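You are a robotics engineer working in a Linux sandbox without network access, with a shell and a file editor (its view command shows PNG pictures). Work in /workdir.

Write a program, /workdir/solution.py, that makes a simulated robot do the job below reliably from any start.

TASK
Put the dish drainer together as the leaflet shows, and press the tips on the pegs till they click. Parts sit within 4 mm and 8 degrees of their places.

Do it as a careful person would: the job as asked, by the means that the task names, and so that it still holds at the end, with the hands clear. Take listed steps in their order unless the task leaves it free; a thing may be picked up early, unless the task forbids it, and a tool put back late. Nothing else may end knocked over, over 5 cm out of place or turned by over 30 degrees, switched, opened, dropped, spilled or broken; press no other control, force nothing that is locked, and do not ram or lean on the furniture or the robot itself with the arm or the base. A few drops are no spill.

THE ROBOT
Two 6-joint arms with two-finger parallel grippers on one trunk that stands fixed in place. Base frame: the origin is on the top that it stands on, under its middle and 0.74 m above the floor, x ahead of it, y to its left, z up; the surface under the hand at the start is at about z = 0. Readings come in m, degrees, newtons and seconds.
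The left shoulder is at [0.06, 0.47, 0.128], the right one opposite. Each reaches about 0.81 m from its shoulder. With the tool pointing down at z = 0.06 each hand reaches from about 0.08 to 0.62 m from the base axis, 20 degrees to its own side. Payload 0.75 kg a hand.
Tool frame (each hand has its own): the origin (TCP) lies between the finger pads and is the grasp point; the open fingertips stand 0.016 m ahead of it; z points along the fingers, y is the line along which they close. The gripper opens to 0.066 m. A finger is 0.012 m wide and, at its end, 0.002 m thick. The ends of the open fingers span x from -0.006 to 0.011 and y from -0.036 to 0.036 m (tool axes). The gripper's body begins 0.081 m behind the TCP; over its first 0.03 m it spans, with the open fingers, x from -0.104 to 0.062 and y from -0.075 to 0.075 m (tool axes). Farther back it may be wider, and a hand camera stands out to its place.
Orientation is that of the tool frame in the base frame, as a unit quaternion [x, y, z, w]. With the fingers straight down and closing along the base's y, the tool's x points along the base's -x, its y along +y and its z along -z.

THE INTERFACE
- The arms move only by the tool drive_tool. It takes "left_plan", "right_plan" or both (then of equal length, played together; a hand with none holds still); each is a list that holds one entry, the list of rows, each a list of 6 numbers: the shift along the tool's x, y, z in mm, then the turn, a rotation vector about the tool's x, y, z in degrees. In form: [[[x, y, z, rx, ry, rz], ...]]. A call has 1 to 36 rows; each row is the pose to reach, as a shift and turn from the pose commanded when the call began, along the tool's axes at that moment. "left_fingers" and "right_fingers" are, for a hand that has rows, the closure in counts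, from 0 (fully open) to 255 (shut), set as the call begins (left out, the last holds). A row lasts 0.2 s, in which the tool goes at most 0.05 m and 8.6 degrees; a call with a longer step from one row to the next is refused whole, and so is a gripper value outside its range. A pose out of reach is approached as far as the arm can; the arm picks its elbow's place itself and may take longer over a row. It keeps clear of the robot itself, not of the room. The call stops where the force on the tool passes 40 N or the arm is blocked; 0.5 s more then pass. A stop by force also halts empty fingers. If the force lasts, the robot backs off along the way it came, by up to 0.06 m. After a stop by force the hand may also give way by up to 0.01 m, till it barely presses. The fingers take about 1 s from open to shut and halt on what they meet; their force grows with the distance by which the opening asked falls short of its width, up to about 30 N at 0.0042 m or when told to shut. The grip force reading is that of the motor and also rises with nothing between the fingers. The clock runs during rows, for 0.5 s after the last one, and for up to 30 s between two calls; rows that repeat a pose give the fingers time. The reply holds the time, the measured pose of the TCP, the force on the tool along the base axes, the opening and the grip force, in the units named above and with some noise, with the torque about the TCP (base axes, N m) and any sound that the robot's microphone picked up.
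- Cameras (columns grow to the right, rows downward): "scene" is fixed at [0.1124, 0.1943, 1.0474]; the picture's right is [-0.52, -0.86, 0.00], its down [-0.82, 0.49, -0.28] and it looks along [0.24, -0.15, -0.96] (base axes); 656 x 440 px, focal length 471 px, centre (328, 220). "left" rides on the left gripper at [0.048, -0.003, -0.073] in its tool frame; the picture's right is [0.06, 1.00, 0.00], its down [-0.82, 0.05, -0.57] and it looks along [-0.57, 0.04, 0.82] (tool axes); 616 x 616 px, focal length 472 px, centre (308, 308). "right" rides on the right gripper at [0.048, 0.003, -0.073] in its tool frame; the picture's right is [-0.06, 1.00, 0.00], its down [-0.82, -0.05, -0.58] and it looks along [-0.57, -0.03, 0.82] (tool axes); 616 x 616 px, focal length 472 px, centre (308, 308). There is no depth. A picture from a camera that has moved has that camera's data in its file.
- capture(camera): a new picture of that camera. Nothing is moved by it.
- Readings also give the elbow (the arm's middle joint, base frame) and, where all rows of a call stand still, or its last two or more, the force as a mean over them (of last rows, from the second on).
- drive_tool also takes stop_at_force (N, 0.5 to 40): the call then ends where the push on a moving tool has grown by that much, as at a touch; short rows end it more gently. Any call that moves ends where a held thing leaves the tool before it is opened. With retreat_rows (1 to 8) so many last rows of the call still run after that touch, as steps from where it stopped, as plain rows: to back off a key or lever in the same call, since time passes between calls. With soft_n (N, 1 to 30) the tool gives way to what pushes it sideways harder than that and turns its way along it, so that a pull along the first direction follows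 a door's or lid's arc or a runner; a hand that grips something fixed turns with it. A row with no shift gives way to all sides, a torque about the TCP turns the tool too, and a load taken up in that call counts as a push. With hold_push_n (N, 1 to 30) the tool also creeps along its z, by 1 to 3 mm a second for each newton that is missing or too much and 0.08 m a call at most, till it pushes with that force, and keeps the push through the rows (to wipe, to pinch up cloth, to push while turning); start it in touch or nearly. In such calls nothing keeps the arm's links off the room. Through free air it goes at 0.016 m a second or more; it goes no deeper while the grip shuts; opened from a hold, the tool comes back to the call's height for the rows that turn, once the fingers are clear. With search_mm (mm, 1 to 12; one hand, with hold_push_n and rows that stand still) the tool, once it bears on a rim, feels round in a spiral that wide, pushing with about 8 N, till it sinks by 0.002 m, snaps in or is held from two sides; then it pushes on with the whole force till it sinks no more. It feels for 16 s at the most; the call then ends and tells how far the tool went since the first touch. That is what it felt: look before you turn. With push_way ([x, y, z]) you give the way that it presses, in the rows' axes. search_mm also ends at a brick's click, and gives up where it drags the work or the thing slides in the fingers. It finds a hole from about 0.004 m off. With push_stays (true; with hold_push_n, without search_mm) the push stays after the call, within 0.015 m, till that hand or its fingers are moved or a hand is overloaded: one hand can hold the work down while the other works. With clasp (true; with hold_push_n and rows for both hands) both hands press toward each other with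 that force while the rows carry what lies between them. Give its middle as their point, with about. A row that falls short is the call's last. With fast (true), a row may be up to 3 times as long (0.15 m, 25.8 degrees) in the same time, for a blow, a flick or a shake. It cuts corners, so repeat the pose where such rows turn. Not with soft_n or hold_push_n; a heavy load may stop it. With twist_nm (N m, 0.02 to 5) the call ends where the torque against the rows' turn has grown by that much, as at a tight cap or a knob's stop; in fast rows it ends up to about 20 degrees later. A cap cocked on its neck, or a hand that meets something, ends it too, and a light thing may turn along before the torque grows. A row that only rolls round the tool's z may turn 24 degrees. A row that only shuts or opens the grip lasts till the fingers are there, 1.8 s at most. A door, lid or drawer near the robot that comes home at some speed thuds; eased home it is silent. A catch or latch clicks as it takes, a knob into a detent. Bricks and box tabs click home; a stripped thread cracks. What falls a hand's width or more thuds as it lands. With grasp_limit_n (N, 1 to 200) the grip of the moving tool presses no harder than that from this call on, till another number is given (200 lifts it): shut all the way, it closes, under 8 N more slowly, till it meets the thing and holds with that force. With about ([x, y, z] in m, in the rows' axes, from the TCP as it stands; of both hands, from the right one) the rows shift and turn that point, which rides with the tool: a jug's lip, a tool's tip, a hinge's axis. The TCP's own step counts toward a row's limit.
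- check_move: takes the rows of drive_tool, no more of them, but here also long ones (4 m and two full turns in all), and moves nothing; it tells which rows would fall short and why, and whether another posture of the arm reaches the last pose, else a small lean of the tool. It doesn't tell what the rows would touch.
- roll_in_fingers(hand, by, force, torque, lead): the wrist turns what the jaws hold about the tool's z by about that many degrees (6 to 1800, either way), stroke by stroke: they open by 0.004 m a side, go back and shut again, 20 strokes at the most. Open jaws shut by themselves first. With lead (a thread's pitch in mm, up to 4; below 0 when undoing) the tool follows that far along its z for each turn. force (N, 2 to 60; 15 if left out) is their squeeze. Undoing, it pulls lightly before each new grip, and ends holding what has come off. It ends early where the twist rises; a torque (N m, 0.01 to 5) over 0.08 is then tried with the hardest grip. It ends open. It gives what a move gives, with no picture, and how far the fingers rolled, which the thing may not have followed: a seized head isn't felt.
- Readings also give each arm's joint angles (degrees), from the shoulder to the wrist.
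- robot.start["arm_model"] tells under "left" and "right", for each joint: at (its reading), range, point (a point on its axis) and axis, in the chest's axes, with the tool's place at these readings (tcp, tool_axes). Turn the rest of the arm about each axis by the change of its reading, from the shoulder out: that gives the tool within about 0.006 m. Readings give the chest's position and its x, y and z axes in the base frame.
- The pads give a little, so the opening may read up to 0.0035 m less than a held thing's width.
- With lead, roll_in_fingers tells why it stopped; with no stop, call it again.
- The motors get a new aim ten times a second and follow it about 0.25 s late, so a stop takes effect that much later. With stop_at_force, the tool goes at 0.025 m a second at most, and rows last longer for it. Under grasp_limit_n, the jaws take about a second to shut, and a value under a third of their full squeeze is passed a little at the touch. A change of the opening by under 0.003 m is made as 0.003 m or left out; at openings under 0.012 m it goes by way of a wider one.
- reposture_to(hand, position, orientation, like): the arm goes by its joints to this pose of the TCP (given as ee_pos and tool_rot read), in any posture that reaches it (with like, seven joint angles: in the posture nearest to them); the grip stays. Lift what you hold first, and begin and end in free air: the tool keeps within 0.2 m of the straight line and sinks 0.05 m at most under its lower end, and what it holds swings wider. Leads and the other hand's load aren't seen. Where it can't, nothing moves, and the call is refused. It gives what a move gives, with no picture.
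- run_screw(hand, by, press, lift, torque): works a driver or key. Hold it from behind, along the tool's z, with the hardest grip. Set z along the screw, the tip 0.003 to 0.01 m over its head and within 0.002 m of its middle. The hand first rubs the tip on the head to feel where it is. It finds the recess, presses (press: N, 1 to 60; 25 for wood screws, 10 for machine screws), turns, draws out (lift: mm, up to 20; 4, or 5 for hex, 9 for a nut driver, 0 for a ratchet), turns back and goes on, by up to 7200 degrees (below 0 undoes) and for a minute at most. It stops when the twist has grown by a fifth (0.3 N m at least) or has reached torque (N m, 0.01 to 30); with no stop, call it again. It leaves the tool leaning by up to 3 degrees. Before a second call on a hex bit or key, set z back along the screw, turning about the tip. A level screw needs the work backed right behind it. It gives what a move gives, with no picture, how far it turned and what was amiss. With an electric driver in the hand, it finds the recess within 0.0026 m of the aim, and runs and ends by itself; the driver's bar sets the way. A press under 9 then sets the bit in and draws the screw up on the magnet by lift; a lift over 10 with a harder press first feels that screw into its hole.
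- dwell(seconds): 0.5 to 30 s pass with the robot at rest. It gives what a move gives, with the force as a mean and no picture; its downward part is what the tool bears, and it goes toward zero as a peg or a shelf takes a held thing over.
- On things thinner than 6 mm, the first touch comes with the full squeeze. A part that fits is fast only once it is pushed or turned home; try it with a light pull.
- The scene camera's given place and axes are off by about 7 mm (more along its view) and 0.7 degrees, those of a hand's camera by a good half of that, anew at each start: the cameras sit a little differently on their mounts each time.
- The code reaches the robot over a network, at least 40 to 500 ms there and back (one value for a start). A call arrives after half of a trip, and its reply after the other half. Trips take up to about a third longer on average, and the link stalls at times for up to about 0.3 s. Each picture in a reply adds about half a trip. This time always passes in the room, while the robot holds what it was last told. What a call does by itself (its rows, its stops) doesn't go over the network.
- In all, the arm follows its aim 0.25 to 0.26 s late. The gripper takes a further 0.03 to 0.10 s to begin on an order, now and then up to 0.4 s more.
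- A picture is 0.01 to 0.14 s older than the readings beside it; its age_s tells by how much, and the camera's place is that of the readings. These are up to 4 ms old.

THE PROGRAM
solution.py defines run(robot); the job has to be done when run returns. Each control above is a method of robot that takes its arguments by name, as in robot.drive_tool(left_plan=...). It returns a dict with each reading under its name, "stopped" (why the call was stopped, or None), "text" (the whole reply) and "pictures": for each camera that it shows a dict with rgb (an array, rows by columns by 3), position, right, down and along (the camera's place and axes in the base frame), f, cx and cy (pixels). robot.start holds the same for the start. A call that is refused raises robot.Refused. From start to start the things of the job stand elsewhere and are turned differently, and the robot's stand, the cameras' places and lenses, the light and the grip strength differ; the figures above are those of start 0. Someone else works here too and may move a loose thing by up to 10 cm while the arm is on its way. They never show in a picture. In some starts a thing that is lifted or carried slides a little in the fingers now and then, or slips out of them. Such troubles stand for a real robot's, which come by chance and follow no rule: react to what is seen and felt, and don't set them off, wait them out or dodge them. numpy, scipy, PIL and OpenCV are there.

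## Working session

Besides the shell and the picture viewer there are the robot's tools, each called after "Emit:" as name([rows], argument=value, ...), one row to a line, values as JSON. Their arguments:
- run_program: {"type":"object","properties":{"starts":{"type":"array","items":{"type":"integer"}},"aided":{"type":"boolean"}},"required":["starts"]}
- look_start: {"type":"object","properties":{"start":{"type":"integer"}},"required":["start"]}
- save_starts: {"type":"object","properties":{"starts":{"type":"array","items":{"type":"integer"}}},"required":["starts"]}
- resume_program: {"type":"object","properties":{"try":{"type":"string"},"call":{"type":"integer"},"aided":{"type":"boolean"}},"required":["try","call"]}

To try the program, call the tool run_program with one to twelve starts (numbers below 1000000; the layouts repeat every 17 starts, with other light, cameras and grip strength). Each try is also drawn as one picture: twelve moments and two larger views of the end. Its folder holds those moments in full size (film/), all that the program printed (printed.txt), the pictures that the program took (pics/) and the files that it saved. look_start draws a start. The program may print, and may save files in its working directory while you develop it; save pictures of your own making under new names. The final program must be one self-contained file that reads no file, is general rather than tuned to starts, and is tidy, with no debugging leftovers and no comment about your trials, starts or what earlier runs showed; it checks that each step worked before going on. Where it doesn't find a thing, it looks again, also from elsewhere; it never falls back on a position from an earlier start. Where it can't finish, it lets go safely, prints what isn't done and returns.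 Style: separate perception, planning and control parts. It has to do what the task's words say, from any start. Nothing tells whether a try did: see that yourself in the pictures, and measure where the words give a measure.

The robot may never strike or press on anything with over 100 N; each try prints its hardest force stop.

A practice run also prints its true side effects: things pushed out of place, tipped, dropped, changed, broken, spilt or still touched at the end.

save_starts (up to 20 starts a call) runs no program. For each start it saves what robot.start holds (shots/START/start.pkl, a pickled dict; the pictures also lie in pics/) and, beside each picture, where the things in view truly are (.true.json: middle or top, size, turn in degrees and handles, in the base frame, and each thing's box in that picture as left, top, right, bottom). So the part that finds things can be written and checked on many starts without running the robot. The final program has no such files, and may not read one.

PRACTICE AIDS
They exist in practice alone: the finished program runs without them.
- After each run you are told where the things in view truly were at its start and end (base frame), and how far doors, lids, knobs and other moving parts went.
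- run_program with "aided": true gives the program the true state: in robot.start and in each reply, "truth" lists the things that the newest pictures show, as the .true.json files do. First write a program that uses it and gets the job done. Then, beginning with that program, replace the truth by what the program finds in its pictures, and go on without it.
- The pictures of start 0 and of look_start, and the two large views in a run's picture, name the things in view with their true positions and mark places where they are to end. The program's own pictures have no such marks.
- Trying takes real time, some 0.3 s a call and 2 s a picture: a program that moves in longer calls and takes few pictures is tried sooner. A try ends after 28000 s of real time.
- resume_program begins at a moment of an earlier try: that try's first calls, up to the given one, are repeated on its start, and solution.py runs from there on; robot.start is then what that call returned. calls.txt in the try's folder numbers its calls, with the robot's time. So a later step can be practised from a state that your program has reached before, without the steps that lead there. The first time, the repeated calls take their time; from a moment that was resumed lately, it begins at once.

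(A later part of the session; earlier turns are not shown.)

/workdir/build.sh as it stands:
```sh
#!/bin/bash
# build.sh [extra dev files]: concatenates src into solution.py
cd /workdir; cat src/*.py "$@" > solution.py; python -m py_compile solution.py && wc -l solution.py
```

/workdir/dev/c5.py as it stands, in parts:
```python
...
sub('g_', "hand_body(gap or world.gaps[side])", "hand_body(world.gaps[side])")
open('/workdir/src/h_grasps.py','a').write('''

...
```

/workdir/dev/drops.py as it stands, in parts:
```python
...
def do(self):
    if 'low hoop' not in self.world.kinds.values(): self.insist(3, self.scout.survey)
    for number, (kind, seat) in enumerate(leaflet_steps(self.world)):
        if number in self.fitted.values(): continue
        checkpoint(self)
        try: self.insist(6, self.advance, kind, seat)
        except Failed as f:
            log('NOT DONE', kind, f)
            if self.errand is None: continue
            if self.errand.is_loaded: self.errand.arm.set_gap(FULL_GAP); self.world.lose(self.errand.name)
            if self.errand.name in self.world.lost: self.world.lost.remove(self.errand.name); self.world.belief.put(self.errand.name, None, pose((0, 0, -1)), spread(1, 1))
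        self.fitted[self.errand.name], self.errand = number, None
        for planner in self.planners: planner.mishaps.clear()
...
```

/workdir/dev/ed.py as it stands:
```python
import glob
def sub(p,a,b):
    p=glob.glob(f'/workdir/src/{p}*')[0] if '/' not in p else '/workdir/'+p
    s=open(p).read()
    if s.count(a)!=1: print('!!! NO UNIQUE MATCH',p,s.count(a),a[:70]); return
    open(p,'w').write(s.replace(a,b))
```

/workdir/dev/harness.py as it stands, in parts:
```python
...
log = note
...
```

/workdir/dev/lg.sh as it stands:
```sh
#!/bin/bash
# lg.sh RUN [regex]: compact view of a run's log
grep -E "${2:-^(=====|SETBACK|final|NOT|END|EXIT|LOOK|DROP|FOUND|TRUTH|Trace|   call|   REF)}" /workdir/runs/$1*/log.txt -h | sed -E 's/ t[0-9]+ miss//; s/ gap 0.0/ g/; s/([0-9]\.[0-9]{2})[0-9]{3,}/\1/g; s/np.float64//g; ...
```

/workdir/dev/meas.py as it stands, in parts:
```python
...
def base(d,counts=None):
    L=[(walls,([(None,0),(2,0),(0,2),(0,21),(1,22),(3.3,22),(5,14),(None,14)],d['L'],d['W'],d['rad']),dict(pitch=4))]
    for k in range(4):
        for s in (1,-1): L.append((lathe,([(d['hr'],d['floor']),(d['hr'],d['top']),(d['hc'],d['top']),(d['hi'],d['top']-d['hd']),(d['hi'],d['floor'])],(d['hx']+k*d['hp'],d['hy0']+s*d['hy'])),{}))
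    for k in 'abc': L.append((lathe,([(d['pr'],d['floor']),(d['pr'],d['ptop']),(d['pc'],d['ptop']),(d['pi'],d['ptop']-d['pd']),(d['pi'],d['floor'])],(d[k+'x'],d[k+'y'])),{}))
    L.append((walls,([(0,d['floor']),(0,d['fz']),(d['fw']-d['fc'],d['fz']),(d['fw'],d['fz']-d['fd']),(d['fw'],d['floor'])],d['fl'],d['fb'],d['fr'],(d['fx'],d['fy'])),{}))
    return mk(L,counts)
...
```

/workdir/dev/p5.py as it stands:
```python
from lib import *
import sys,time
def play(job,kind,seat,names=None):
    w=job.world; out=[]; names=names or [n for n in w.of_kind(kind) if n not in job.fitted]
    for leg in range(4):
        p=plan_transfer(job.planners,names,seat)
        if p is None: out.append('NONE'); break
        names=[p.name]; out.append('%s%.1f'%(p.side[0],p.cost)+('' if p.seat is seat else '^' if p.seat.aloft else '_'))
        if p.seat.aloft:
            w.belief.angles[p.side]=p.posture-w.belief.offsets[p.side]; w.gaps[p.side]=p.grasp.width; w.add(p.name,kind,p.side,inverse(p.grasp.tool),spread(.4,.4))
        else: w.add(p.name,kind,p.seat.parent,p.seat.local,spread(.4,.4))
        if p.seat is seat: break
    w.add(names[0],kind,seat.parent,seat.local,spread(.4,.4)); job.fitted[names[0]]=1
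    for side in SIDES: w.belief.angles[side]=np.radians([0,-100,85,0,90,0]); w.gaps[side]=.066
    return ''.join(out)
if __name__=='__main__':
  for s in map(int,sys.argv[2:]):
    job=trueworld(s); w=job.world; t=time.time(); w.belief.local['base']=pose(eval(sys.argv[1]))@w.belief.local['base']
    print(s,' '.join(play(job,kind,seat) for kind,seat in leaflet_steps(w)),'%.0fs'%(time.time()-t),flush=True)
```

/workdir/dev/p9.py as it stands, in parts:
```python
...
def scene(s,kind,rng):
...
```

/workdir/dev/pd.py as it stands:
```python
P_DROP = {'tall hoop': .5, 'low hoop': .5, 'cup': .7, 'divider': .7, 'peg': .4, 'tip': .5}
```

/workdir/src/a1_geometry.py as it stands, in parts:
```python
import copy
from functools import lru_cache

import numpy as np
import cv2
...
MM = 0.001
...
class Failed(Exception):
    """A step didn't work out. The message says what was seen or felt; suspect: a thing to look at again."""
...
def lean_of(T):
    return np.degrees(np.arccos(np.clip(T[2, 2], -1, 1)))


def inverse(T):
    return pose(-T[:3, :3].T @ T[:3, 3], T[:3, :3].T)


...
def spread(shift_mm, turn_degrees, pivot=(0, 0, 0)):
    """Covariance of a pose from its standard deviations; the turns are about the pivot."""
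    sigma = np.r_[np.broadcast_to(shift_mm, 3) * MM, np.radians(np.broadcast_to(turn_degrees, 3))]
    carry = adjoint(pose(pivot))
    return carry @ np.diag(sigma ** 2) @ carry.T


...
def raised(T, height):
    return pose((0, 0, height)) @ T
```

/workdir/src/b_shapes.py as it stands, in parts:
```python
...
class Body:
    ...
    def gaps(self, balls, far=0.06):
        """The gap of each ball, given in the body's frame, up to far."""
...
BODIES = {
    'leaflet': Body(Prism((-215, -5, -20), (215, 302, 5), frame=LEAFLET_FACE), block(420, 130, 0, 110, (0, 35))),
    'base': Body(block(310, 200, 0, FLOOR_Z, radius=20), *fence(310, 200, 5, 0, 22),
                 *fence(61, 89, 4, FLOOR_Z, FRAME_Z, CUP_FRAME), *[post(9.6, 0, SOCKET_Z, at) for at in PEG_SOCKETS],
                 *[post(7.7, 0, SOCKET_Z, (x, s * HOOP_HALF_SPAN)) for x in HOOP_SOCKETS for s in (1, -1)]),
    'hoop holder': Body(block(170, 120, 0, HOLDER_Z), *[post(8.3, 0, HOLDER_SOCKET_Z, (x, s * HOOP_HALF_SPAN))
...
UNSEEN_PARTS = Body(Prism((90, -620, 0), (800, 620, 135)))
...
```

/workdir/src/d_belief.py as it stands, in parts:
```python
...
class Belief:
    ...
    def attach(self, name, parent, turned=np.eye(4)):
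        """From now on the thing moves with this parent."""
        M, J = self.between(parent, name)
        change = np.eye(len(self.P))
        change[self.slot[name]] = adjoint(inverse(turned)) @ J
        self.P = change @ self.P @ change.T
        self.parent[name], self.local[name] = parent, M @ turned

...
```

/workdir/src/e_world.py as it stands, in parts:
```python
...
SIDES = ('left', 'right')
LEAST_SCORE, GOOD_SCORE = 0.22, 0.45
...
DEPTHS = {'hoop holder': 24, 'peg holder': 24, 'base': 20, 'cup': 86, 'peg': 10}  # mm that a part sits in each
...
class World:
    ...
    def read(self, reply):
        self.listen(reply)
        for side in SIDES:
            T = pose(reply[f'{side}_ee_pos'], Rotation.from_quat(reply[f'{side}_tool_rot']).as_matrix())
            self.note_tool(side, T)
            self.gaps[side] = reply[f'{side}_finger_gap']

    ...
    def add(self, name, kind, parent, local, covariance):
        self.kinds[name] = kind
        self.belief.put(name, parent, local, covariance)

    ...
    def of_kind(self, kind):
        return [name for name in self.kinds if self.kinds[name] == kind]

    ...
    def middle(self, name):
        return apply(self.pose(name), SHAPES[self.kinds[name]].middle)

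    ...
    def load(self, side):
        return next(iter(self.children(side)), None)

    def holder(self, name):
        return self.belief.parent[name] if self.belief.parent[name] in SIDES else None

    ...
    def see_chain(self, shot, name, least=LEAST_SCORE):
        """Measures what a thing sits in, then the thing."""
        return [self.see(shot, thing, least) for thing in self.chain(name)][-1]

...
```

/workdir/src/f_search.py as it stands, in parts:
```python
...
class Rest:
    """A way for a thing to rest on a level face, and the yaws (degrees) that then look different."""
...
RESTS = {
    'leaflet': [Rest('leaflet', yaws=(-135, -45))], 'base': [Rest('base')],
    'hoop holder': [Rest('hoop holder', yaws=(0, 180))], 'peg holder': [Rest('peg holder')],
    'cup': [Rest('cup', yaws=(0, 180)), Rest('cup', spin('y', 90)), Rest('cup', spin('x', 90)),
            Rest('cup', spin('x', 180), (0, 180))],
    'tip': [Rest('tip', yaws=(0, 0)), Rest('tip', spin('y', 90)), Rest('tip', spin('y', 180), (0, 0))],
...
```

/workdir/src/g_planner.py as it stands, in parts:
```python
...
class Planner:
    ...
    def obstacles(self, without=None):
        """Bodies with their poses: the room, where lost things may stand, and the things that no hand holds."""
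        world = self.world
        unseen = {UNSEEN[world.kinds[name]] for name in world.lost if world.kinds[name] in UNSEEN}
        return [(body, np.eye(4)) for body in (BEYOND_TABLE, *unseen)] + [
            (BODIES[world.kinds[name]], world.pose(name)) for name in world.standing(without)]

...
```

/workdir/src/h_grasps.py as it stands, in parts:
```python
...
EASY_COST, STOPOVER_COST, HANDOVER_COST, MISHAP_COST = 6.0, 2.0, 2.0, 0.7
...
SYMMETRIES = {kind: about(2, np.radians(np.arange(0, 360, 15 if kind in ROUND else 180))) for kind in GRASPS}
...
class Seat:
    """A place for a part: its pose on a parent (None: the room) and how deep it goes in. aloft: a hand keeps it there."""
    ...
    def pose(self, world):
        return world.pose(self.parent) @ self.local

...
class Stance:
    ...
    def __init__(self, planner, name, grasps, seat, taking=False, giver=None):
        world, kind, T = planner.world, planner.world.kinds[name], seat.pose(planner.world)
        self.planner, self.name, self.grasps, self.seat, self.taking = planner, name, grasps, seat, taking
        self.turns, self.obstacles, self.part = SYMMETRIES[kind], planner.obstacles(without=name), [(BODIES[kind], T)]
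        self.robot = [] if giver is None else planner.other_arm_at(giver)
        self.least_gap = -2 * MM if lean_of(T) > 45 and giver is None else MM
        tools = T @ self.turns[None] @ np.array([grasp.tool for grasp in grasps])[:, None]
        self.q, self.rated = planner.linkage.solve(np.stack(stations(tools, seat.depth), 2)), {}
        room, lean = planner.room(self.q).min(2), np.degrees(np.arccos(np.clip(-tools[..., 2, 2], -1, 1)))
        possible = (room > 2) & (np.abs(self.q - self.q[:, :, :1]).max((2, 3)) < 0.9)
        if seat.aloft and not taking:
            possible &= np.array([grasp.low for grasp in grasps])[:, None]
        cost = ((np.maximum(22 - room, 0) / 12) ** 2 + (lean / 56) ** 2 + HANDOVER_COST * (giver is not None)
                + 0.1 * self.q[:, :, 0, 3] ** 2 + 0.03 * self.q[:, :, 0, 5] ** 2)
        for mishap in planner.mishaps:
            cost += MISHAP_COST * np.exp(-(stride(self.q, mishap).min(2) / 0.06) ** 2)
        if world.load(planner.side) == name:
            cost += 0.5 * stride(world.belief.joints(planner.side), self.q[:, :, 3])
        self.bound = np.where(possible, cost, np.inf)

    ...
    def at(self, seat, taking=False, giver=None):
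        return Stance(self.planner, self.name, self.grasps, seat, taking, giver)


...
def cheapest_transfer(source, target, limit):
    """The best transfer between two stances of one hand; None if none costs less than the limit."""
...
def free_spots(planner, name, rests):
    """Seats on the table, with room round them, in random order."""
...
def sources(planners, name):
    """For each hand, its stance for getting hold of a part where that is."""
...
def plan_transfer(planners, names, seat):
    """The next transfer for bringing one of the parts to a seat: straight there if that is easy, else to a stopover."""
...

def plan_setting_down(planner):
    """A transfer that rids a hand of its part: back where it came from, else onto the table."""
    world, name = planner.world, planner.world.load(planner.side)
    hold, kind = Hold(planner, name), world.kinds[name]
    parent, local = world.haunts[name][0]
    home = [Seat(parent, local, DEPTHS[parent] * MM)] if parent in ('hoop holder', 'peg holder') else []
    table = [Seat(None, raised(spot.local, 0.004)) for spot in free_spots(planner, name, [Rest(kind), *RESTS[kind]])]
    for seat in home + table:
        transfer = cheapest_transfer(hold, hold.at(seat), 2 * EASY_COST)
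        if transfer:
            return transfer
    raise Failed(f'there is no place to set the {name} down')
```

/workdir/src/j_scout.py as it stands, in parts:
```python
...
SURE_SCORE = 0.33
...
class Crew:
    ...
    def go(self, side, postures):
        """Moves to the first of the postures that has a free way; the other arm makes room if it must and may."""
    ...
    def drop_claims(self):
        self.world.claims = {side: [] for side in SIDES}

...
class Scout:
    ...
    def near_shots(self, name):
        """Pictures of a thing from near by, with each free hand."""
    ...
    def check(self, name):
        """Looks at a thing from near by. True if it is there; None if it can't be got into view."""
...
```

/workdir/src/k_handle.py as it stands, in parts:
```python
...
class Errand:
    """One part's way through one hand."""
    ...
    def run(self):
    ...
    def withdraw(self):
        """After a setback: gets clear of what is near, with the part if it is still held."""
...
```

```bash
cd /workdir/dev; PYTHONPATH=. python - <<'EOF'
from ed import sub
import re
p='/workdir/src/h_grasps.py'; s=open(p).read()
i=s.index('def plan_setting_down'); s=s[:i]+'''def plan_setting_down(planners, name, seats=()):
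    """A transfer to one of the seats, or else onto the table, where the part can be taken anew."""
    world = planners[0].world
    kind, starts = world.kinds[name], [start for start in sources(planners, name)
                                       if world.holder(name) in (None, start.planner.side)]
    table = [Seat(None, raised(spot.local, drop))
             for rests, drop in ((RESTS[kind], 0.002), ([Rest(kind)], 0.004), (RESTS[kind], 0.02))
             for spot in islice(free_spots(planners[0], name, rests), 30)]
    for seat, start in product([*seats, *table], starts):
        transfer = cheapest_transfer(start, start.at(seat), 4 * EASY_COST)
        if transfer:
            return transfer
    raise Failed(f'no hand can set the {name} down in a free place', name)
'''
open(p,'w').write(s)
sub('a1','from functools import lru_cache\n','from functools import lru_cache\nfrom itertools import islice, product\n')
sub('h_', '''        self.turns, self.obstacles, self.part = SYMMETRIES[kind], planner.obstacles(without=name), [(BODIES[kind], T)]
''','''        in_hand = world.load(planner.side) == name
        self.turns, self.obstacles = SYMMETRIES[kind], planner.obstacles(without=name)
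        self.part = [] if in_hand else [(BODIES[kind], T)]
''')
sub('h_', '''        if world.load(planner.side) == name:
            cost +=''','''        if in_hand:
            cost +=''')
EOF
cat > p11.py <<'EOF'
# p11.py n kind...: plans with relocation for parts lying at random
from p9 import *
for kind in sys.argv[2:]:
    t=time.time(); res=[]
    for i in range(int(sys.argv[1])):
        rng=np.random.default_rng(i); job,name,seat,on=scene(i%17,kind,rng); w=job.world; out=''
        for leg in range(6):
            p=plan_transfer(job.planners,[name],seat)
            if p is None:
                try: p=plan_setting_down(job.planners,name); out+='~'
                except Failed: out+='NONE'; break
            out+='%s%.0f'%(p.side[0],p.cost)+('' if p.seat is seat else '^' if p.seat.aloft else '_')
            if p.seat.aloft:
                w.belief.angles[p.side]=p.posture-w.belief.offsets[p.side]; w.gaps[p.side]=p.grasp.width; w.add(p.name,kind,p.side,inverse(p.grasp.tool),spread(.4,.4))
            else: w.add(p.name,kind,p.seat.parent,p.seat.local,spread(.4,.4))
            if p.seat is seat: break
        res.append((i,out,'NONE' not in out and out[-1] not in '^_'))
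    print(kind,'%.0fs'%(time.time()-t),sum(r[2] for r in res),' '.join('%d:%s'%r[:2] for r in res if not r[2] or '~' in r[1] or len(r[1])>7),flush=True)
EOF
nohup python p11.py 34 "low hoop" divider cup > /tmp/a.txt 2>&1 & cd /workdir/dev; timeout 560 python p11.py 34 tip peg > /tmp/b.txt 2>&1; cat /tmp/a.txt /tmp/b.txt
```

```text
low hoop 210s 34 25:~l4_l4^r4
divider 113s 33 0:NONE 33:~r8_r8
cup 45s 34 4:~r4_r2_r2_r4 24:~r2_l5
tip 233s 28 1:NONE 12:NONE 16:NONE 28:NONE 30:NONE 31:NONE
peg 300s 34 
```

```bash
cd /workdir/dev; PYTHONPATH=. python - <<'EOF'
from ed import sub
sub('l_', '''        if not (self.errand and self.errand.has_arrived):
            names = [self.errand.name] if self.errand else [name for name in self.world.of_kind(kind)
                                                            if name not in self.fitted]
            plan = plan_transfer(self.planners, names, seat)
            if plan is None:
                raise Failed(f'no hand can bring the {kind} to its place', names[0])
''','''        if not (self.errand and self.errand.has_arrived):
            plan = self.next_transfer(kind, seat)
''')
sub('l_', '''    def audit(self):''','''    def next_transfer(self, kind, seat):
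        """A part that sits badly in the fingers, or lies where no plan gets on from, is first laid down elsewhere."""
        world = self.world
        names = [self.errand.name] if self.errand else [name for name in world.of_kind(kind) if name not in self.fitted]
        held = world.holder(names[0])
        if held and self.fumbles >= 3:
            return plan_setting_down(self.planners, names[0])
        plan = plan_transfer(self.planners, names, seat)
        if plan is None and not held and lean_of(world.pose(names[0])) < 45:
            raise Failed(f'no hand can bring the {kind} to its place', names[0])
        return plan or plan_setting_down(self.planners, names[0])

    def audit(self):''')
sub('l_', '''        if self.errand:
            self.errand.withdraw()
''','''        if self.errand:
            self.errand.withdraw()
            self.fumbles = self.fumbles + 1 if self.errand.is_loaded else 0
''')
sub('l_', '''        self.fitted, self.errand = {}, None
''','''        self.fitted, self.errand, self.fumbles = {}, None, 0
''')
sub('l_', '''        self.errand.run()
        return self.errand.seat''','''        self.errand.run()
        self.fumbles = 0
        return self.errand.seat''')
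sub('l_', '''    """fitted: for each part that is in, the number of its step. errand: the latest transfer of the part under way."""
''','''    """fitted: for each part that is in, the number of its step.

    errand: the latest transfer of the part under way. fumbles: the setbacks that it has met with in its present grasp."""
''')
sub('l_', '''        for side, arm in self.crew.arms.items():
            if self.world.load(side):
                self.errand = Errand(self.crew, plan_setting_down(arm.planner))
                self.errand.run()
                self.crew.drop_claims()
''','''        for name in filter(None, map(self.world.load, SIDES)):
            parent, local = self.world.haunts[name][0]
            home = [Seat(parent, local, DEPTHS[parent] * MM)] if parent in HOLDERS and self.fumbles < 3 else []
            self.errand = Errand(self.crew, plan_setting_down(self.planners, name, home))
            self.errand.run()
            self.crew.drop_claims()
''')
sub('e_', '''ROUND = ('peg', 'tip')
''','''ROUND, HOLDERS = ('peg', 'tip'), ('hoop holder', 'peg holder')
''')
sub('f_', '''for name in ('base', 'hoop holder', 'peg holder') if name''','''for name in ('base', *HOLDERS) if name''')
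sub('g_', '''('base', 'hoop holder', 'peg holder', 'cup'), UNSEEN_PARTS''','''('base', 'cup', *HOLDERS), UNSEEN_PARTS''')
sub('e_', '''for kind in ('base', 'leaflet', 'hoop holder', 'peg holder', 'cup'):''','''for kind in ('base', 'leaflet', *HOLDERS, 'cup'):''')
# decoys
sub('e_', '''        self.haunts = {}
''','''        self.haunts, self.empty_grasps = {}, []
''')
sub('e_', '''    haunts: (parent, pose on it) where a part was first taken from and where it was last to go."""
''','''    haunts: (parent, pose on it) where a part was first taken from and where it was last to go.
    empty_grasps: the places where the fingers found nothing, though a part seemed to be there."""
''')
sub('e_', '''    def known(self):''','''    def is_mirage(self, name):
        return sum(np.linalg.norm(self.middle(name) - place) < 0.015 for place in self.empty_grasps) > 1

    def known(self):''')
sub('k_', '''< self.grasp.width + 6 * MM:
''','''< self.grasp.width + 6 * MM:
            world.empty_grasps.append(world.middle(name))
''')
sub('j_', '''        world, scores = self.world, []
        for shot in self.near_shots(name):
''','''        world, scores = self.world, []
        if world.is_mirage(name):
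            return False
        for shot in self.near_shots(name):
''')
sub('j_', '''                missing = [name for name in names if name in world.lost]
''','''                missing, world.empty_grasps = [name for name in names if name in world.lost], []
''')
sub('k_', '''        self.belief.attach(name, self.side, self.turned)
''','''        world.empty_grasps.clear()
        self.belief.attach(name, self.side, self.turned)
''')
EOF
python p5.py "(0,0,0)" 0 3 6 9 12 15 > /tmp/a.txt & cp -r /workdir/src /tmp/src_new; cd /workdir/dev; sed 's#/workdir/src/#/workdir/old/c10a/#' lib.py > /tmp/lib.py; cp u.py p5.py /tmp/; (cd /tmp; python p5.py "(0,0,0)" 0 3 6 9 12 15 > /tmp/b.txt); wait; cat /tmp/a.txt /tmp/b.txt
```

```text
0 l0.1 l0.1 l0.2 l0.0 r0.0 r0.1 r0.1 r0.3 r0.1 r2.9 r3.3 r2.9 5s
3 l0.0 l0.0 l0.2 l0.0 r0.1 r0.1 r0.0 r0.0 r0.1 r2.8 r2.5 r2.5 4s
6 l0.2 l0.2 l0.2 l0.0 r0.1 r1.6 r0.8 r0.6 r0.1 r2.9 r3.9 r4.5 4s
9 l0.0 l0.0 l0.2 l0.0 r0.4 r1.4 r0.1 r0.0 r0.1 r2.5 r2.9 r3.1 6s
12 l0.7 l0.5 l0.2 l0.2 r0.1_l0.0 r2.6 r2.8 r0.6 r1.1 r5.8 r4.5 r4.0 3s
15 l1.1 l0.7 l0.6 l0.2 r0.1_l0.0 r2.8 r3.6 r0.6 r1.1 l3.4 r4.0 l7.6 20s
0 l0.1 l0.1 l0.2 l0.0 r0.0 r0.1 r0.1 r0.3 r0.1 r2.9 r3.3 r2.9 4s
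3 l0.0 l0.0 l0.2 l0.0 r0.1 r0.1 r0.0 r0.0 r0.1 r2.8 r2.5 r2.5 4s
6 l0.2 l0.2 l0.2 l0.0 r0.1 r1.6 r0.8 r0.6 r0.1 r2.9 r3.9 r4.5 4s
9 l0.0 l0.0 l0.2 l0.0 r0.4 r1.4 r0.1 r0.0 r0.1 r2.5 r2.9 r3.1 5s
12 l0.7 l0.5 l0.2 l0.2 r0.1_l0.0 r2.6 r2.8 r0.6 r1.1 r5.8 r4.5 r4.0 2s
15 l1.1 l0.7 l0.6 l0.2 r0.1_l0.0 r2.8 r3.6 r0.6 r1.1 l3.4 r4.0 l7.6 18s
```

```bash
cd /workdir/dev; python - <<'EOF'
import glob,re,collections,numpy as np
cnt=collections.Counter(); base=[]
for f in sorted(sum([glob.glob(f'/workdir/runs/{r}*/log.txt') for r in ('028','030','031','032','036')],[])):
    b=[]
    for l in open(f):
        if l.startswith('  rel sd'):
            d=eval(l[l.index('{'):].replace('np.float64',''))
            for i,(k,v) in enumerate(d.items()):
                z=sum(x==0.0 for x in v if x is not None); p=sum(bool(x) for x in v)
                cnt['all']+=1
                if z: cnt[(k.split()[0],'held' if i==len(d)-1 else 'seat',z,p)]+=1
                if k=='base' and p: b.append(max(x for x in v if x))
    if b: base.append((min(b),np.median(b)))
print(cnt); print(np.sort(np.array(base),0).round(2).T)
EOF
```

```text
Counter({'all': 1424, ('base', 'seat', 1, 1): 3, ('cup', 'held', 1, 1): 1, ('cup', 'held', 2, 1): 1, ('hoop', 'held', 1, 1): 1, ('tip', 'held', 1, 3): 1, ('peg', 'seat', 1, 1): 1})
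[[0.35 0.36 0.37 0.38 0.39 0.4  0.4  0.41 0.42 0.46 0.47 0.47 0.48 0.49
  0.5  0.5  0.5  0.51 0.51 0.51 0.52 0.55 0.56 0.57 0.59 0.61]
 [0.49 0.54 0.54 0.54 0.55 0.55 0.56 0.56 0.56 0.56 0.58 0.58 0.58 0.59
  0.59 0.59 0.6  0.61 0.61 0.61 0.62 0.63 0.64 0.64 0.68 0.69]]
```

```bash
cd /workdir/dev; PYTHONPATH=. python - <<'EOF'
from ed import sub
sub('k_', '''            if self.seat.parent and not any(seen) and (0.0 in seen or name == self.name):
''','''            if self.seat.parent and (seen.count(0.0) > 2 * sum(map(bool, seen)) or name == self.name and not any(seen)):
''')
sub('j_', '''    def check(self, name):
''','''    def check(self, name, least=SURE_SCORE):
''')
sub('j_', '''world.see_chain(shot, name, SURE_SCORE - 0.06 * len(scores))''','''world.see_chain(shot, name, least - 0.06 * len(scores))''')
sub('j_', '''            if thing in world.lost or self.check(thing):
''','''            if thing in world.lost or self.check(thing, GOOD_SCORE if thing == 'base' else SURE_SCORE):
''')
EOF
cd ..; ./build.sh dev/harness.py dev/drops.py dev/pd.py; sed -i 's/self.insist(6, self.advance/self.insist(9, self.advance/' dev/drops.py; ./build.sh dev/harness.py dev/drops.py dev/pd.py
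```

```text
2775 solution.py
2775 solution.py
```

Emit:
run_program(starts=[1705,1706,1709,1710], aided=true)

```text
start 1705: the program ran to its end; ended at 1447 s after 705 calls; force stops 0; side effects: none; picture: runs/038_start1705/film.png
truly, at the start (base frame, m): drainer base middle [0.226, -0.033, 0.017], turned -178.0 degrees; tall plate hoop middle [0.285, 0.231, 0.072], turned -66.0 degrees; tall plate hoop middle [0.318, 0.158, 0.072], turned -66.0 degrees; low plate hoop middle [0.269, 0.268, 0.054], turned -66.0 degrees; low plate hoop middle [0.302, 0.195, 0.054], turned -66.0 degrees; glass peg middle [0.435, -0.265, 0.077], turned -103.0 degrees; glass peg middle [0.426, -0.309, 0.077], turned -103.0 degrees; glass peg middle [0.416, -0.353, 0.077], turned -103.0 degrees; cutlery cup middle [0.322, -0.558, 0.045], turned -9.0 degrees; cup divider middle [0.405, -0.401, 0.074], turned -103.0 degrees; peg tip middle [0.316, -0.289, 0.011], turned -2.0 degrees; peg tip middle [0.632, -0.236, 0.011], turned 9.0 degrees; peg tip middle [0.227, -0.219, 0.011], turned -77.0 degrees; peg holder middle [0.419, -0.339, 0.021], turned -103.0 degrees; hoop holder middle [0.293, 0.213, 0.021], turned -66.0 degrees; drainer leaflet middle [0.598, 0.05, 0.133], turned -110.0 degrees
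truly, at the end (base frame, m): drainer base middle [0.226, -0.033, 0.017], turned -178.0 degrees; tall plate hoop middle [0.351, -0.029, 0.068], turned -178.0 degrees; tall plate hoop middle [0.321, -0.03, 0.068], turned -178.0 degrees; low plate hoop middle [0.286, -0.031, 0.05], turned 2.0 degrees; low plate hoop middle [0.252, -0.033, 0.05], turned -178.0 degrees; glass peg middle [0.114, 0.018, 0.073], turned -73.0 degrees; glass peg middle [0.194, 0.015, 0.073], turned -74.0 degrees; glass peg middle [0.198, -0.084, 0.073], turned -58.0 degrees; cutlery cup middle [0.122, -0.075, 0.059], turned -178.0 degrees; cup divider middle [0.123, -0.076, 0.074], turned 2.0 degrees; peg tip middle [0.114, 0.018, 0.133], turned 12.0 degrees; peg tip middle [0.198, -0.084, 0.133], turned 163.0 degrees; peg tip middle [0.194, 0.015, 0.133], turned -62.0 degrees; peg holder middle [0.416, -0.34, 0.021], turned -102.0 degrees; hoop holder middle [0.293, 0.213, 0.021], turned -66.0 degrees
Setback: the hoop 4 has left the fingers.
Setback: no hand can set the hoop 4 down in a free place.
Setback: no hand can set the hoop 4 down in a free place.
Setback: the cup has left the fingers.
Setback: the divider has left the fingers.
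Setback: the tip 2 has left the fingers.
Setback: the tip 3 has left the fingers.

start 1706: the program ran to its end; ended at 1444 s after 640 calls; force stops 0; side effects: none; picture: runs/038_start1706/film.png
truly, at the start (base frame, m): drainer base middle [0.263, 0.06, 0.017], turned 151.0 degrees; tall plate hoop middle [0.293, 0.362, 0.072], turned -120.0 degrees; tall plate hoop middle [0.253, 0.292, 0.072], turned -120.0 degrees; low plate hoop middle [0.313, 0.396, 0.054], turned -120.0 degrees; low plate hoop middle [0.273, 0.327, 0.054], turned -120.0 degrees; glass peg middle [0.399, -0.163, 0.077], turned -103.0 degrees; glass peg middle [0.389, -0.207, 0.077], turned -103.0 degrees; glass peg middle [0.378, -0.251, 0.077], turned -103.0 degrees; cutlery cup middle [0.469, -0.432, 0.045], turned -70.0 degrees; cup divider middle [0.367, -0.299, 0.074], turned -103.0 degrees; peg tip middle [0.509, -0.012, 0.011], turned -175.0 degrees; peg tip middle [0.574, -0.219, 0.011], turned -6.0 degrees; peg tip middle [0.197, -0.171, 0.011], turned -137.0 degrees; peg holder middle [0.382, -0.236, 0.021], turned -103.0 degrees; hoop holder middle [0.283, 0.344, 0.021], turned -120.0 degrees; drainer leaflet middle [0.647, 0.041, 0.133], turned -89.0 degrees
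truly, at the end (base frame, m): drainer base middle [0.263, 0.06, 0.017], turned 151.0 degrees; tall plate hoop middle [0.372, -0.001, 0.068], turned 151.0 degrees; tall plate hoop middle [0.343, 0.015, 0.068], turned 151.0 degrees; low plate hoop middle [0.314, 0.031, 0.05], turned 151.0 degrees; low plate hoop middle [0.285, 0.047, 0.05], turned 151.0 degrees; glass peg middle [0.194, 0.162, 0.073], turned -104.0 degrees; glass peg middle [0.261, 0.118, 0.073], turned -104.0 degrees; glass peg middle [0.212, 0.031, 0.073], turned -149.0 degrees; cutlery cup middle [0.496, -0.142, 0.04], turned -83.0 degrees; cup divider middle [0.365, -0.299, 0.074], turned -103.0 degrees; peg tip middle [0.274, 0.031, 0.024], turned -142.0 degrees; peg tip middle [0.261, 0.118, 0.133], turned 26.0 degrees; peg tip middle [0.212, 0.031, 0.133], turned -179.0 degrees; hoop holder middle [0.28, 0.346, 0.021], turned -120.0 degrees; peg holder middle [0.38, -0.236, 0.021], turned -103.0 degrees
Setback: the cup has left the fingers.
Setback: the cup isn't where it was.
Setback: the cup isn't where it was.
Setback: the cup isn't where it was.
Setback: the right arm stopped: out of reach.
Setback: the cup isn't where it was.
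Setback: no hand can set the cup down in a free place.
Setback: no hand can set the cup down in a free place.
Setback: no hand can set the cup down in a free place.
Setback: no hand can bring the divider to its place.
Setback: no hand can bring the divider to its place.
Setback: no hand can bring the divider to its place.
Setback: no hand can bring the divider to its place.
Setback: no hand can bring the divider to its place.
Setback: no hand can bring the divider to its place.
Setback: no hand can bring the divider to its place.
Setback: no hand can bring the divider to its place.
Setback: no hand can bring the divider to its place.
Setback: the tip 2 has left the fingers.
Setback: no hand can set the tip 2 down in a free place.
Setback: no hand can set the tip 2 down in a free place.
Setback: no hand can set the tip 2 down in a free place.
Setback: no hand can set the tip 2 down in a free place.
Setback: no hand can set the tip 2 down in a free place.
Setback: no hand can set the tip 2 down in a free place.
Setback: no hand can set the tip 2 down in a free place.
Setback: no hand can set the tip 2 down in a free place.
Setback: the tip 1 has left the fingers.
Not fitted: ['divider']

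start 1709: the program ran to its end; ended at 3331 s after 1381 calls; force stops 0; side effects: none; picture: runs/038_start1709/film.png
truly, at the start (base frame, m): drainer base middle [0.237, 0.0, 0.017], turned 10.0 degrees; tall plate hoop middle [0.267, 0.346, 0.072], turned -66.0 degrees; tall plate hoop middle [0.299, 0.273, 0.072], turned -66.0 degrees; low plate hoop middle [0.251, 0.383, 0.054], turned -66.0 degrees; low plate hoop middle [0.283, 0.31, 0.054], turned -66.0 degrees; glass peg middle [0.379, -0.204, 0.077], turned -92.0 degrees; glass peg middle [0.377, -0.249, 0.077], turned -92.0 degrees; glass peg middle [0.376, -0.294, 0.077], turned -92.0 degrees; cutlery cup middle [0.179, -0.298, 0.045], turned 78.0 degrees; cup divider middle [0.374, -0.342, 0.074], turned -92.0 degrees; peg tip middle [0.201, -0.156, 0.011], turned 13.0 degrees; peg tip middle [0.452, -0.269, 0.011], turned -33.0 degrees; peg tip middle [0.243, -0.196, 0.011], turned -139.0 degrees; drainer leaflet middle [0.574, 0.018, 0.133], turned -97.0 degrees; peg holder middle [0.376, -0.279, 0.021], turned -92.0 degrees; hoop holder middle [0.275, 0.328, 0.021], turned -66.0 degrees
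truly, at the end (base frame, m): drainer base middle [0.236, -0.002, 0.017], turned 9.0 degrees; tall plate hoop middle [0.112, -0.021, 0.068], turned -171.0 degrees; tall plate hoop middle [0.145, -0.017, 0.068], turned -171.0 degrees; low plate hoop middle [0.177, -0.011, 0.05], turned -172.0 degrees; low plate hoop middle [0.21, -0.006, 0.05], turned 9.0 degrees; glass peg middle [0.273, -0.047, 0.073], turned -78.0 degrees; glass peg middle [0.353, -0.039, 0.073], turned -151.0 degrees; glass peg middle [0.257, 0.052, 0.073], turned -66.0 degrees; cutlery cup middle [0.333, 0.052, 0.059], turned -171.0 degrees; cup divider middle [0.334, 0.053, 0.074], turned -171.0 degrees; peg tip middle [-0.111, -0.172, 0.01], turned -88.0 degrees; peg tip middle [0.382, -0.028, 0.024], turned -143.0 degrees; peg tip middle [0.353, -0.039, 0.133], turned -145.0 degrees; hoop holder middle [0.274, 0.328, 0.021], turned -66.0 degrees; peg holder middle [0.375, -0.279, 0.021], turned -92.0 degrees; carbon cartridge middle [0.35, -0.795, 0.056], turned -90.0 degrees
Setback: the hoop 2 has left the fingers.
Setback: the cup has left the fingers.
Setback: the cup isn't where it was.
Setback: the cup isn't where it was.
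Setback: the cup has been shifted.
Setback: the cup isn't where it was.
Setback: the cup isn't where it was.
Setback: the divider can't be seated as it lies in the fingers.
Setback: the peg 2 has left the fingers.
Setback: the tip 2 has left the fingers.
Setback: the tip 2 couldn't be found.
Setback: the tip 2 couldn't be found.
Setback: the tip 2 couldn't be found.
Setback: the tip 2 couldn't be found.
Setback: the tip 2 couldn't be found.
Setback: the tip 2 couldn't be found.
Setback: the tip 2 couldn't be found.
Setback: the tip 2 couldn't be found.
Setback: the tip 3 has left the fingers.
Setback: the tip 3 isn't where it was.
Setback: no hand can set the tip 3 down in a free place.
Setback: no hand can set the tip 3 down in a free place.
Setback: no hand can set the tip 3 down in a free place.
Setback: no hand can set the tip 3 down in a free place.
Setback: no hand can set the tip 3 down in a free place.
Setback: no hand can set the tip 3 down in a free place.
Setback: no hand can set the tip 3 down in a free place.

start 1710: the program ran to its end; ended at 1190 s after 616 calls; force stops 0; side effects: none; picture: runs/038_start1710/film.png
truly, at the start (base frame, m): drainer base middle [0.228, -0.036, 0.017], turned 87.0 degrees; tall plate hoop middle [0.34, 0.335, 0.072], turned -114.0 degrees; tall plate hoop middle [0.308, 0.262, 0.072], turned -114.0 degrees; low plate hoop middle [0.356, 0.372, 0.054], turned -114.0 degrees; glass peg middle [0.417, -0.187, 0.077], turned -75.0 degrees; glass peg middle [0.429, -0.231, 0.077], turned -75.0 degrees; glass peg middle [0.441, -0.274, 0.077], turned -75.0 degrees; cutlery cup middle [0.211, -0.294, 0.045], turned 29.0 degrees; cup divider middle [0.454, -0.321, 0.074], turned -75.0 degrees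; peg tip middle [0.324, -0.246, 0.011], turned -88.0 degrees; peg tip middle [0.423, 0.114, 0.011], turned -12.0 degrees; peg tip middle [0.54, -0.291, 0.011], turned -87.0 degrees; peg holder middle [0.437, -0.26, 0.021], turned -75.0 degrees; drainer leaflet middle [0.599, 0.072, 0.133], turned -88.0 degrees; hoop holder middle [0.332, 0.317, 0.021], turned -114.0 degrees
truly, at the end (base frame, m): drainer base middle [0.228, -0.036, 0.017], turned 87.0 degrees; tall plate hoop middle [0.222, -0.16, 0.068], turned -93.0 degrees; tall plate hoop middle [0.223, -0.131, 0.068], turned -93.0 degrees; low plate hoop middle [0.227, -0.062, 0.05], turned 87.0 degrees; low plate hoop middle [0.225, -0.095, 0.05], turned 87.0 degrees; glass peg middle [0.179, -0.003, 0.073], turned -62.0 degrees; glass peg middle [0.28, -0.008, 0.073], turned -85.0 degrees; glass peg middle [0.288, 0.072, 0.073], turned -49.0 degrees; cutlery cup middle [0.196, 0.071, 0.059], turned 88.0 degrees; cup divider middle [0.196, 0.07, 0.074], turned 89.0 degrees; peg tip middle [0.28, -0.008, 0.133], turned -93.0 degrees; peg tip middle [0.179, -0.003, 0.133], turned -43.0 degrees; peg tip middle [0.288, 0.071, 0.133], turned -140.0 degrees; hoop holder middle [0.33, 0.317, 0.021], turned -114.0 degrees; peg holder middle [0.436, -0.26, 0.021], turned -74.0 degrees
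Setback: the hoop 2 has left the fingers.
Setback: the hoop 4 has left the fingers.
Setback: the divider has left the fingers.
Setback: the peg 2 has left the fingers.
Setback: the tip 1 has left the fingers.
Setback: the tip 2 has left the fingers.
```

```bash
cd /workdir; ls runs | tail -4; wc -l solution.py; for r in 1706 1709; do echo == $r; dev/lg.sh 038_start$r "^(=====|SETBACK|NOT|END|DROP|FOUND|TRUTH)" 130 | grep -v "no hand can\|couldn't be found" | sed -E "s/array\(//g" | awk '/DROP cup/{p=1} p' | head -40; done
```

```text
038_start1705
038_start1706
038_start1709
038_start1710
2775 solution.py
== 1706
DROP cup call 191 [440. -182. 214.]
SETBACK 194 the cup has left the fingers
FOUND [('cup', [221., -499., 41.]), 104)]
TRUTH []
===== cup right to table pitch 70 cost 5.1
SETBACK 225 the cup isn't where it was
===== cup right to table pitch 70 cost 2.6
SETBACK 236 the cup isn't where it was
===== cup right to table pitch 70 cost 5.5
SETBACK 247 the cup isn't where it was
===== cup right to table pitch 70 cost 3.7
SETBACK 260 the right arm stopped: out of reach
===== cup right to table pitch 70 cost 3.0
SETBACK 268 the cup isn't where it was
FOUND [('cup', [498., -140., 40.]), 90)]
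TRUTH [('cutlery cup', [0.496, -0.142, 0.04], -83.0)]
===== peg 1 right to base pitch 30 cost 0.8
===== peg 2 right to base pitch 30 cost 0.7
===== peg 3 right to base pitch 0 cost 0.1
===== tip 2 left to peg 1 pitch 30 cost 4.1
DROP tip 2 call 483 [265. 111. 188.]
SETBACK 485 the tip 2 has left the fingers
FOUND [('tip 2', [275., 29., 23.]), 88)]
TRUTH [('peg tip', [0.274, 0.031, 0.024], -142.0)]
===== tip 3 right to peg 2 pitch 30 cost 3.9
===== tip 1 right to peg 3 pitch 10 cost 3.0
DROP tip 1 call 581 [199. -171. 19.]
SETBACK 583 the tip 1 has left the fingers
FOUND [('tip 1', [200., -171., 11.]), 0)]
TRUTH [('peg tip', [0.198, -0.17, 0.011], -136.0)]
===== tip 1 right to peg 3 pitch 10 cost 3.1
END real 1268 sim 1444 calls 640 pics 216
== 1709
DROP cup call 232 [261. -57. 163.]
SETBACK 234 the cup has left the fingers
FOUND [('cup', [208., -88., 75.]), 169)]
TRUTH [('cutlery cup', [0.198, -0.095, 0.061], 136.0)]
===== cup left to table pitch 135 cost 2.9
SETBACK 270 the cup isn't where it was
===== cup left to table pitch 135 cost 2.7
SETBACK 286 the cup isn't where it was
===== cup left to table pitch 135 cost 2.9
SETBACK 295 the cup has been shifted
===== cup right to table pitch 135 cost 2.5
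===== cup right to base pitch 40 cost 1.4
SETBACK 333 the cup isn't where it was
===== cup right to base pitch 50 cost 1.7
SETBACK 340 the cup isn't where it was
FOUND [('cup', [128., -232., 45.]), 1)]
TRUTH [('cutlery cup', [0.127, -0.23, 0.045], -72.0)]
===== cup right to base pitch 20 cost 0.5
===== divider right to cup pitch 40 cost 1.4
SETBACK 402 the divider can't be seated as it lies in the fingers
===== divider left to aloft pitch 75 cost 6.9
===== divider right to cup pitch 50 cost 4.0
===== peg 3 right to base pitch 10 cost 0.1
===== peg 1 right to base pitch 0 cost 0.0
===== peg 2 right to base pitch 10 cost 0.1
DROP peg 2 call 528 [385. -190. 124.]
SETBACK 530 the peg 2 has left the fingers
FOUND [('peg 2', [337., -137., 7.]), 91)]
TRUTH [('glass peg', [0.335, -0.137, 0.008], -122.0)]
===== peg 2 right to base pitch 75 cost 6.1
===== tip 2 right to peg 1 pitch 0 cost 2.6
DROP tip 2 call 602 [208. -153. 182.]
SETBACK 604 the tip 2 has left the fingers
===== tip 1 right to peg 2 pitch 10 cost 3.0
===== tip 3 right to peg 3 pitch 10 cost 3.2
DROP tip 3 call 1312 [393. -66. 178.]
SETBACK 1314 the tip 3 has left the fingers
FOUND [('tip 3', [385., -28., 23.]), 89)]
TRUTH [('peg tip', [0.384, -0.028, 0.024], -147.0)]
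===== tip 3 right to peg 3 pitch 60 cost 6.5
```

```bash
cd /workdir; n=$(grep -n "DROP cup" runs/038_start1706/log.txt | head -1 | cut -d: -f1); sed -n "$n,\$p" runs/038_start1706/log.txt | awk '/SETBACK 268/{exit} 1' | grep -E "cup|SETBACK|closed|  at " | grep -v "way round" | sed -E 's/ t[0-9]+ miss//; s/ gap 0.0/ g/; s/([0-9]\.[0-9]{2})[0-9]{3,}/\1/g; s/np.float64//g; s/  +/ /g; s/\[ /[/g; s/ \]/]/g' | cut -c1-110 | grep -v "pic .* cup score" | head -60
```

```text
DROP cup call 191 [440. -182. 214.]
SETBACK 194 the cup has left the fingers
 check cup [0.0, 0.0]
 search 67 scene cup 0 13:0.34/0.39(484,-137,46|93,4) -4:0.23/0.55(499,-134,38|97,8) -52:0.14/1.00(502,-463,56
 search 67 scene cup 90 29:0.45/0.61(266,-223,26|35,98) 6:0.29/0.80(61,-70,26|101,89) 5:0.28/0.93(231,-228,26|
 search 67 scene cup 90 8:0.29/0.89(138,-158,41|42,91) 7:0.29/0.91(418,-467,35|91,88) 2:0.26/1.00(125,-141,38|
 search 67 scene cup 180 1:0.26/0.98(132,-152,45|42,178) 1:0.27/0.55(453,-93,44|97,178) -1:0.24/0.96(149,-170,
 search 68 right cup 0 -352:0.02/0.91(283,-223,48|55,21) -383:0.02/1.00(242,-230,52|42,13) -439:0.02/1.00(258,
 search 68 right cup 90 -155:0.04/0.94(286,-257,25|-16,84) -173:0.04/0.96(277,-205,28|-50,84) -181:0.04/0.99(2
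 search 68 right cup 90 -120:0.04/0.91(285,-229,38|79,83) -121:0.05/0.96(244,-194,40|40,87) -155:0.05/0.94(291
 search 68 right cup 180 -127:0.09/1.00(226,-264,51|134,177) -151:0.05/0.95(288,-208,43|75,175) -175:0.05/0.96
 search 69 scene cup 0 23:0.35/0.81(489,-136,48|97,5) 23:0.35/0.77(502,-137,36|94,11) 21:0.32/0.76(466,-141,53
 search 69 scene cup 90 47:0.44/1.00(215,-466,18|-136,94) 21:0.38/0.86(61,-72,32|46,93) 13:0.35/0.81(61,-70,26
 search 69 scene cup 90 8:0.29/0.93(472,-70,46|2,89) 4:0.27/0.87(142,-161,39|45,92) -6:0.21/0.91(348,-365,42|3
 search 69 scene cup 180 26:0.51/0.84(488,-141,45|92,178) 23:0.46/0.78(467,-142,59|92,169) 7:0.30/0.98(138,-15
 search 70 right cup 0 -108:0.19/1.00(234,-477,49|-179,3) -118:0.19/1.00(249,-493,51|91,6) -123:0.19/1.00(235,
 search 70 right cup 90 85:0.38/1.00(227,-475,28|-42,90) 22:0.28/1.00(227,-476,28|47,95) -35:0.21/1.00(235,-48
 search 70 right cup 90 64:0.36/0.97(256,-491,41|-92,80) 51:0.33/1.00(228,-478,41|-173,102) -70:0.14/1.00(226,
 search 70 right cup 180 52:0.34/1.00(246,-491,44|90,177) 41:0.31/0.92(174,-480,57|2,167) 21:0.28/1.00(234,-47
 check cup [0.43]
 check cup [0.39]
 check cup [0.0, 0.48]
FOUND [('cup', array([221., -499., 41.]), 104)]
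===== cup right to table pitch 70 cost 5.1
SETBACK 225 the cup isn't where it was
 check cup [0.49]
 check cup [0.38]
===== cup right to table pitch 70 cost 2.6
SETBACK 236 the cup isn't where it was
 check cup [0.51]
 check cup [0.46]
===== cup right to table pitch 70 cost 5.5
SETBACK 247 the cup isn't where it was
 check cup [0.49]
 check cup [0.46]
===== cup right to table pitch 70 cost 3.7
SETBACK 260 the right arm stopped: out of reach
===== cup right to table pitch 70 cost 3.0
```

```bash
cd /workdir/dev; python see.py 038_start1706 69 70 72 75 -c cup -w 400 -cols 2 >/dev/null; grep -E "pic (7[0-9]|8[0-9]) .* cup" ../runs/038_start1706/log.txt | awk '{print $2,$3,$6,$8,$10}' | tr '\n' ';' | cut -c1-900
```

```text
71 right 0.31 700 1.00;71 right 0.32 870 1.00;71 right 0.30 709 1.00;71 right 0.43 860 1.00;71 right 0.42 865 1.00;71 right 0.43 856 1.00;71 right 0.43 860 1.00;71 right 0.42 865 1.00;72 right 0.19 1172 1.00;72 right 0.22 1141 1.00;72 right 0.19 1172 1.00;72 right 0.22 701 1.00;72 right 0.39 736 1.00;72 right 0.39 717 1.00;72 right 0.22 701 1.00;72 right 0.39 736 1.00;73 right 0.24 634 1.00;73 right 0.30 649 1.00;73 right 0.25 631 1.00;73 right 0.29 955 1.00;73 right 0.37 985 1.00;73 right 0.39 994 1.00;73 right 0.29 955 1.00;73 right 0.37 985 1.00;74 right 0.26 961 1.00;74 right 0.49 971 1.00;74 right 0.47 966 1.00;74 right 0.30 628 1.00;74 right 0.43 651 1.00;74 right 0.44 653 1.00;74 right 0.26 961 1.00;74 right 0.49 971 1.00;75 right 0.16 1892 0.55;75 right 0.24 1873 0.64;76 right 0.50 1278 1.00;77 scene 0.16 252 1.00;78 right 0.39 1342 1.00;78 right 0.36 882 1.00;79 right 0.19 1904 
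```

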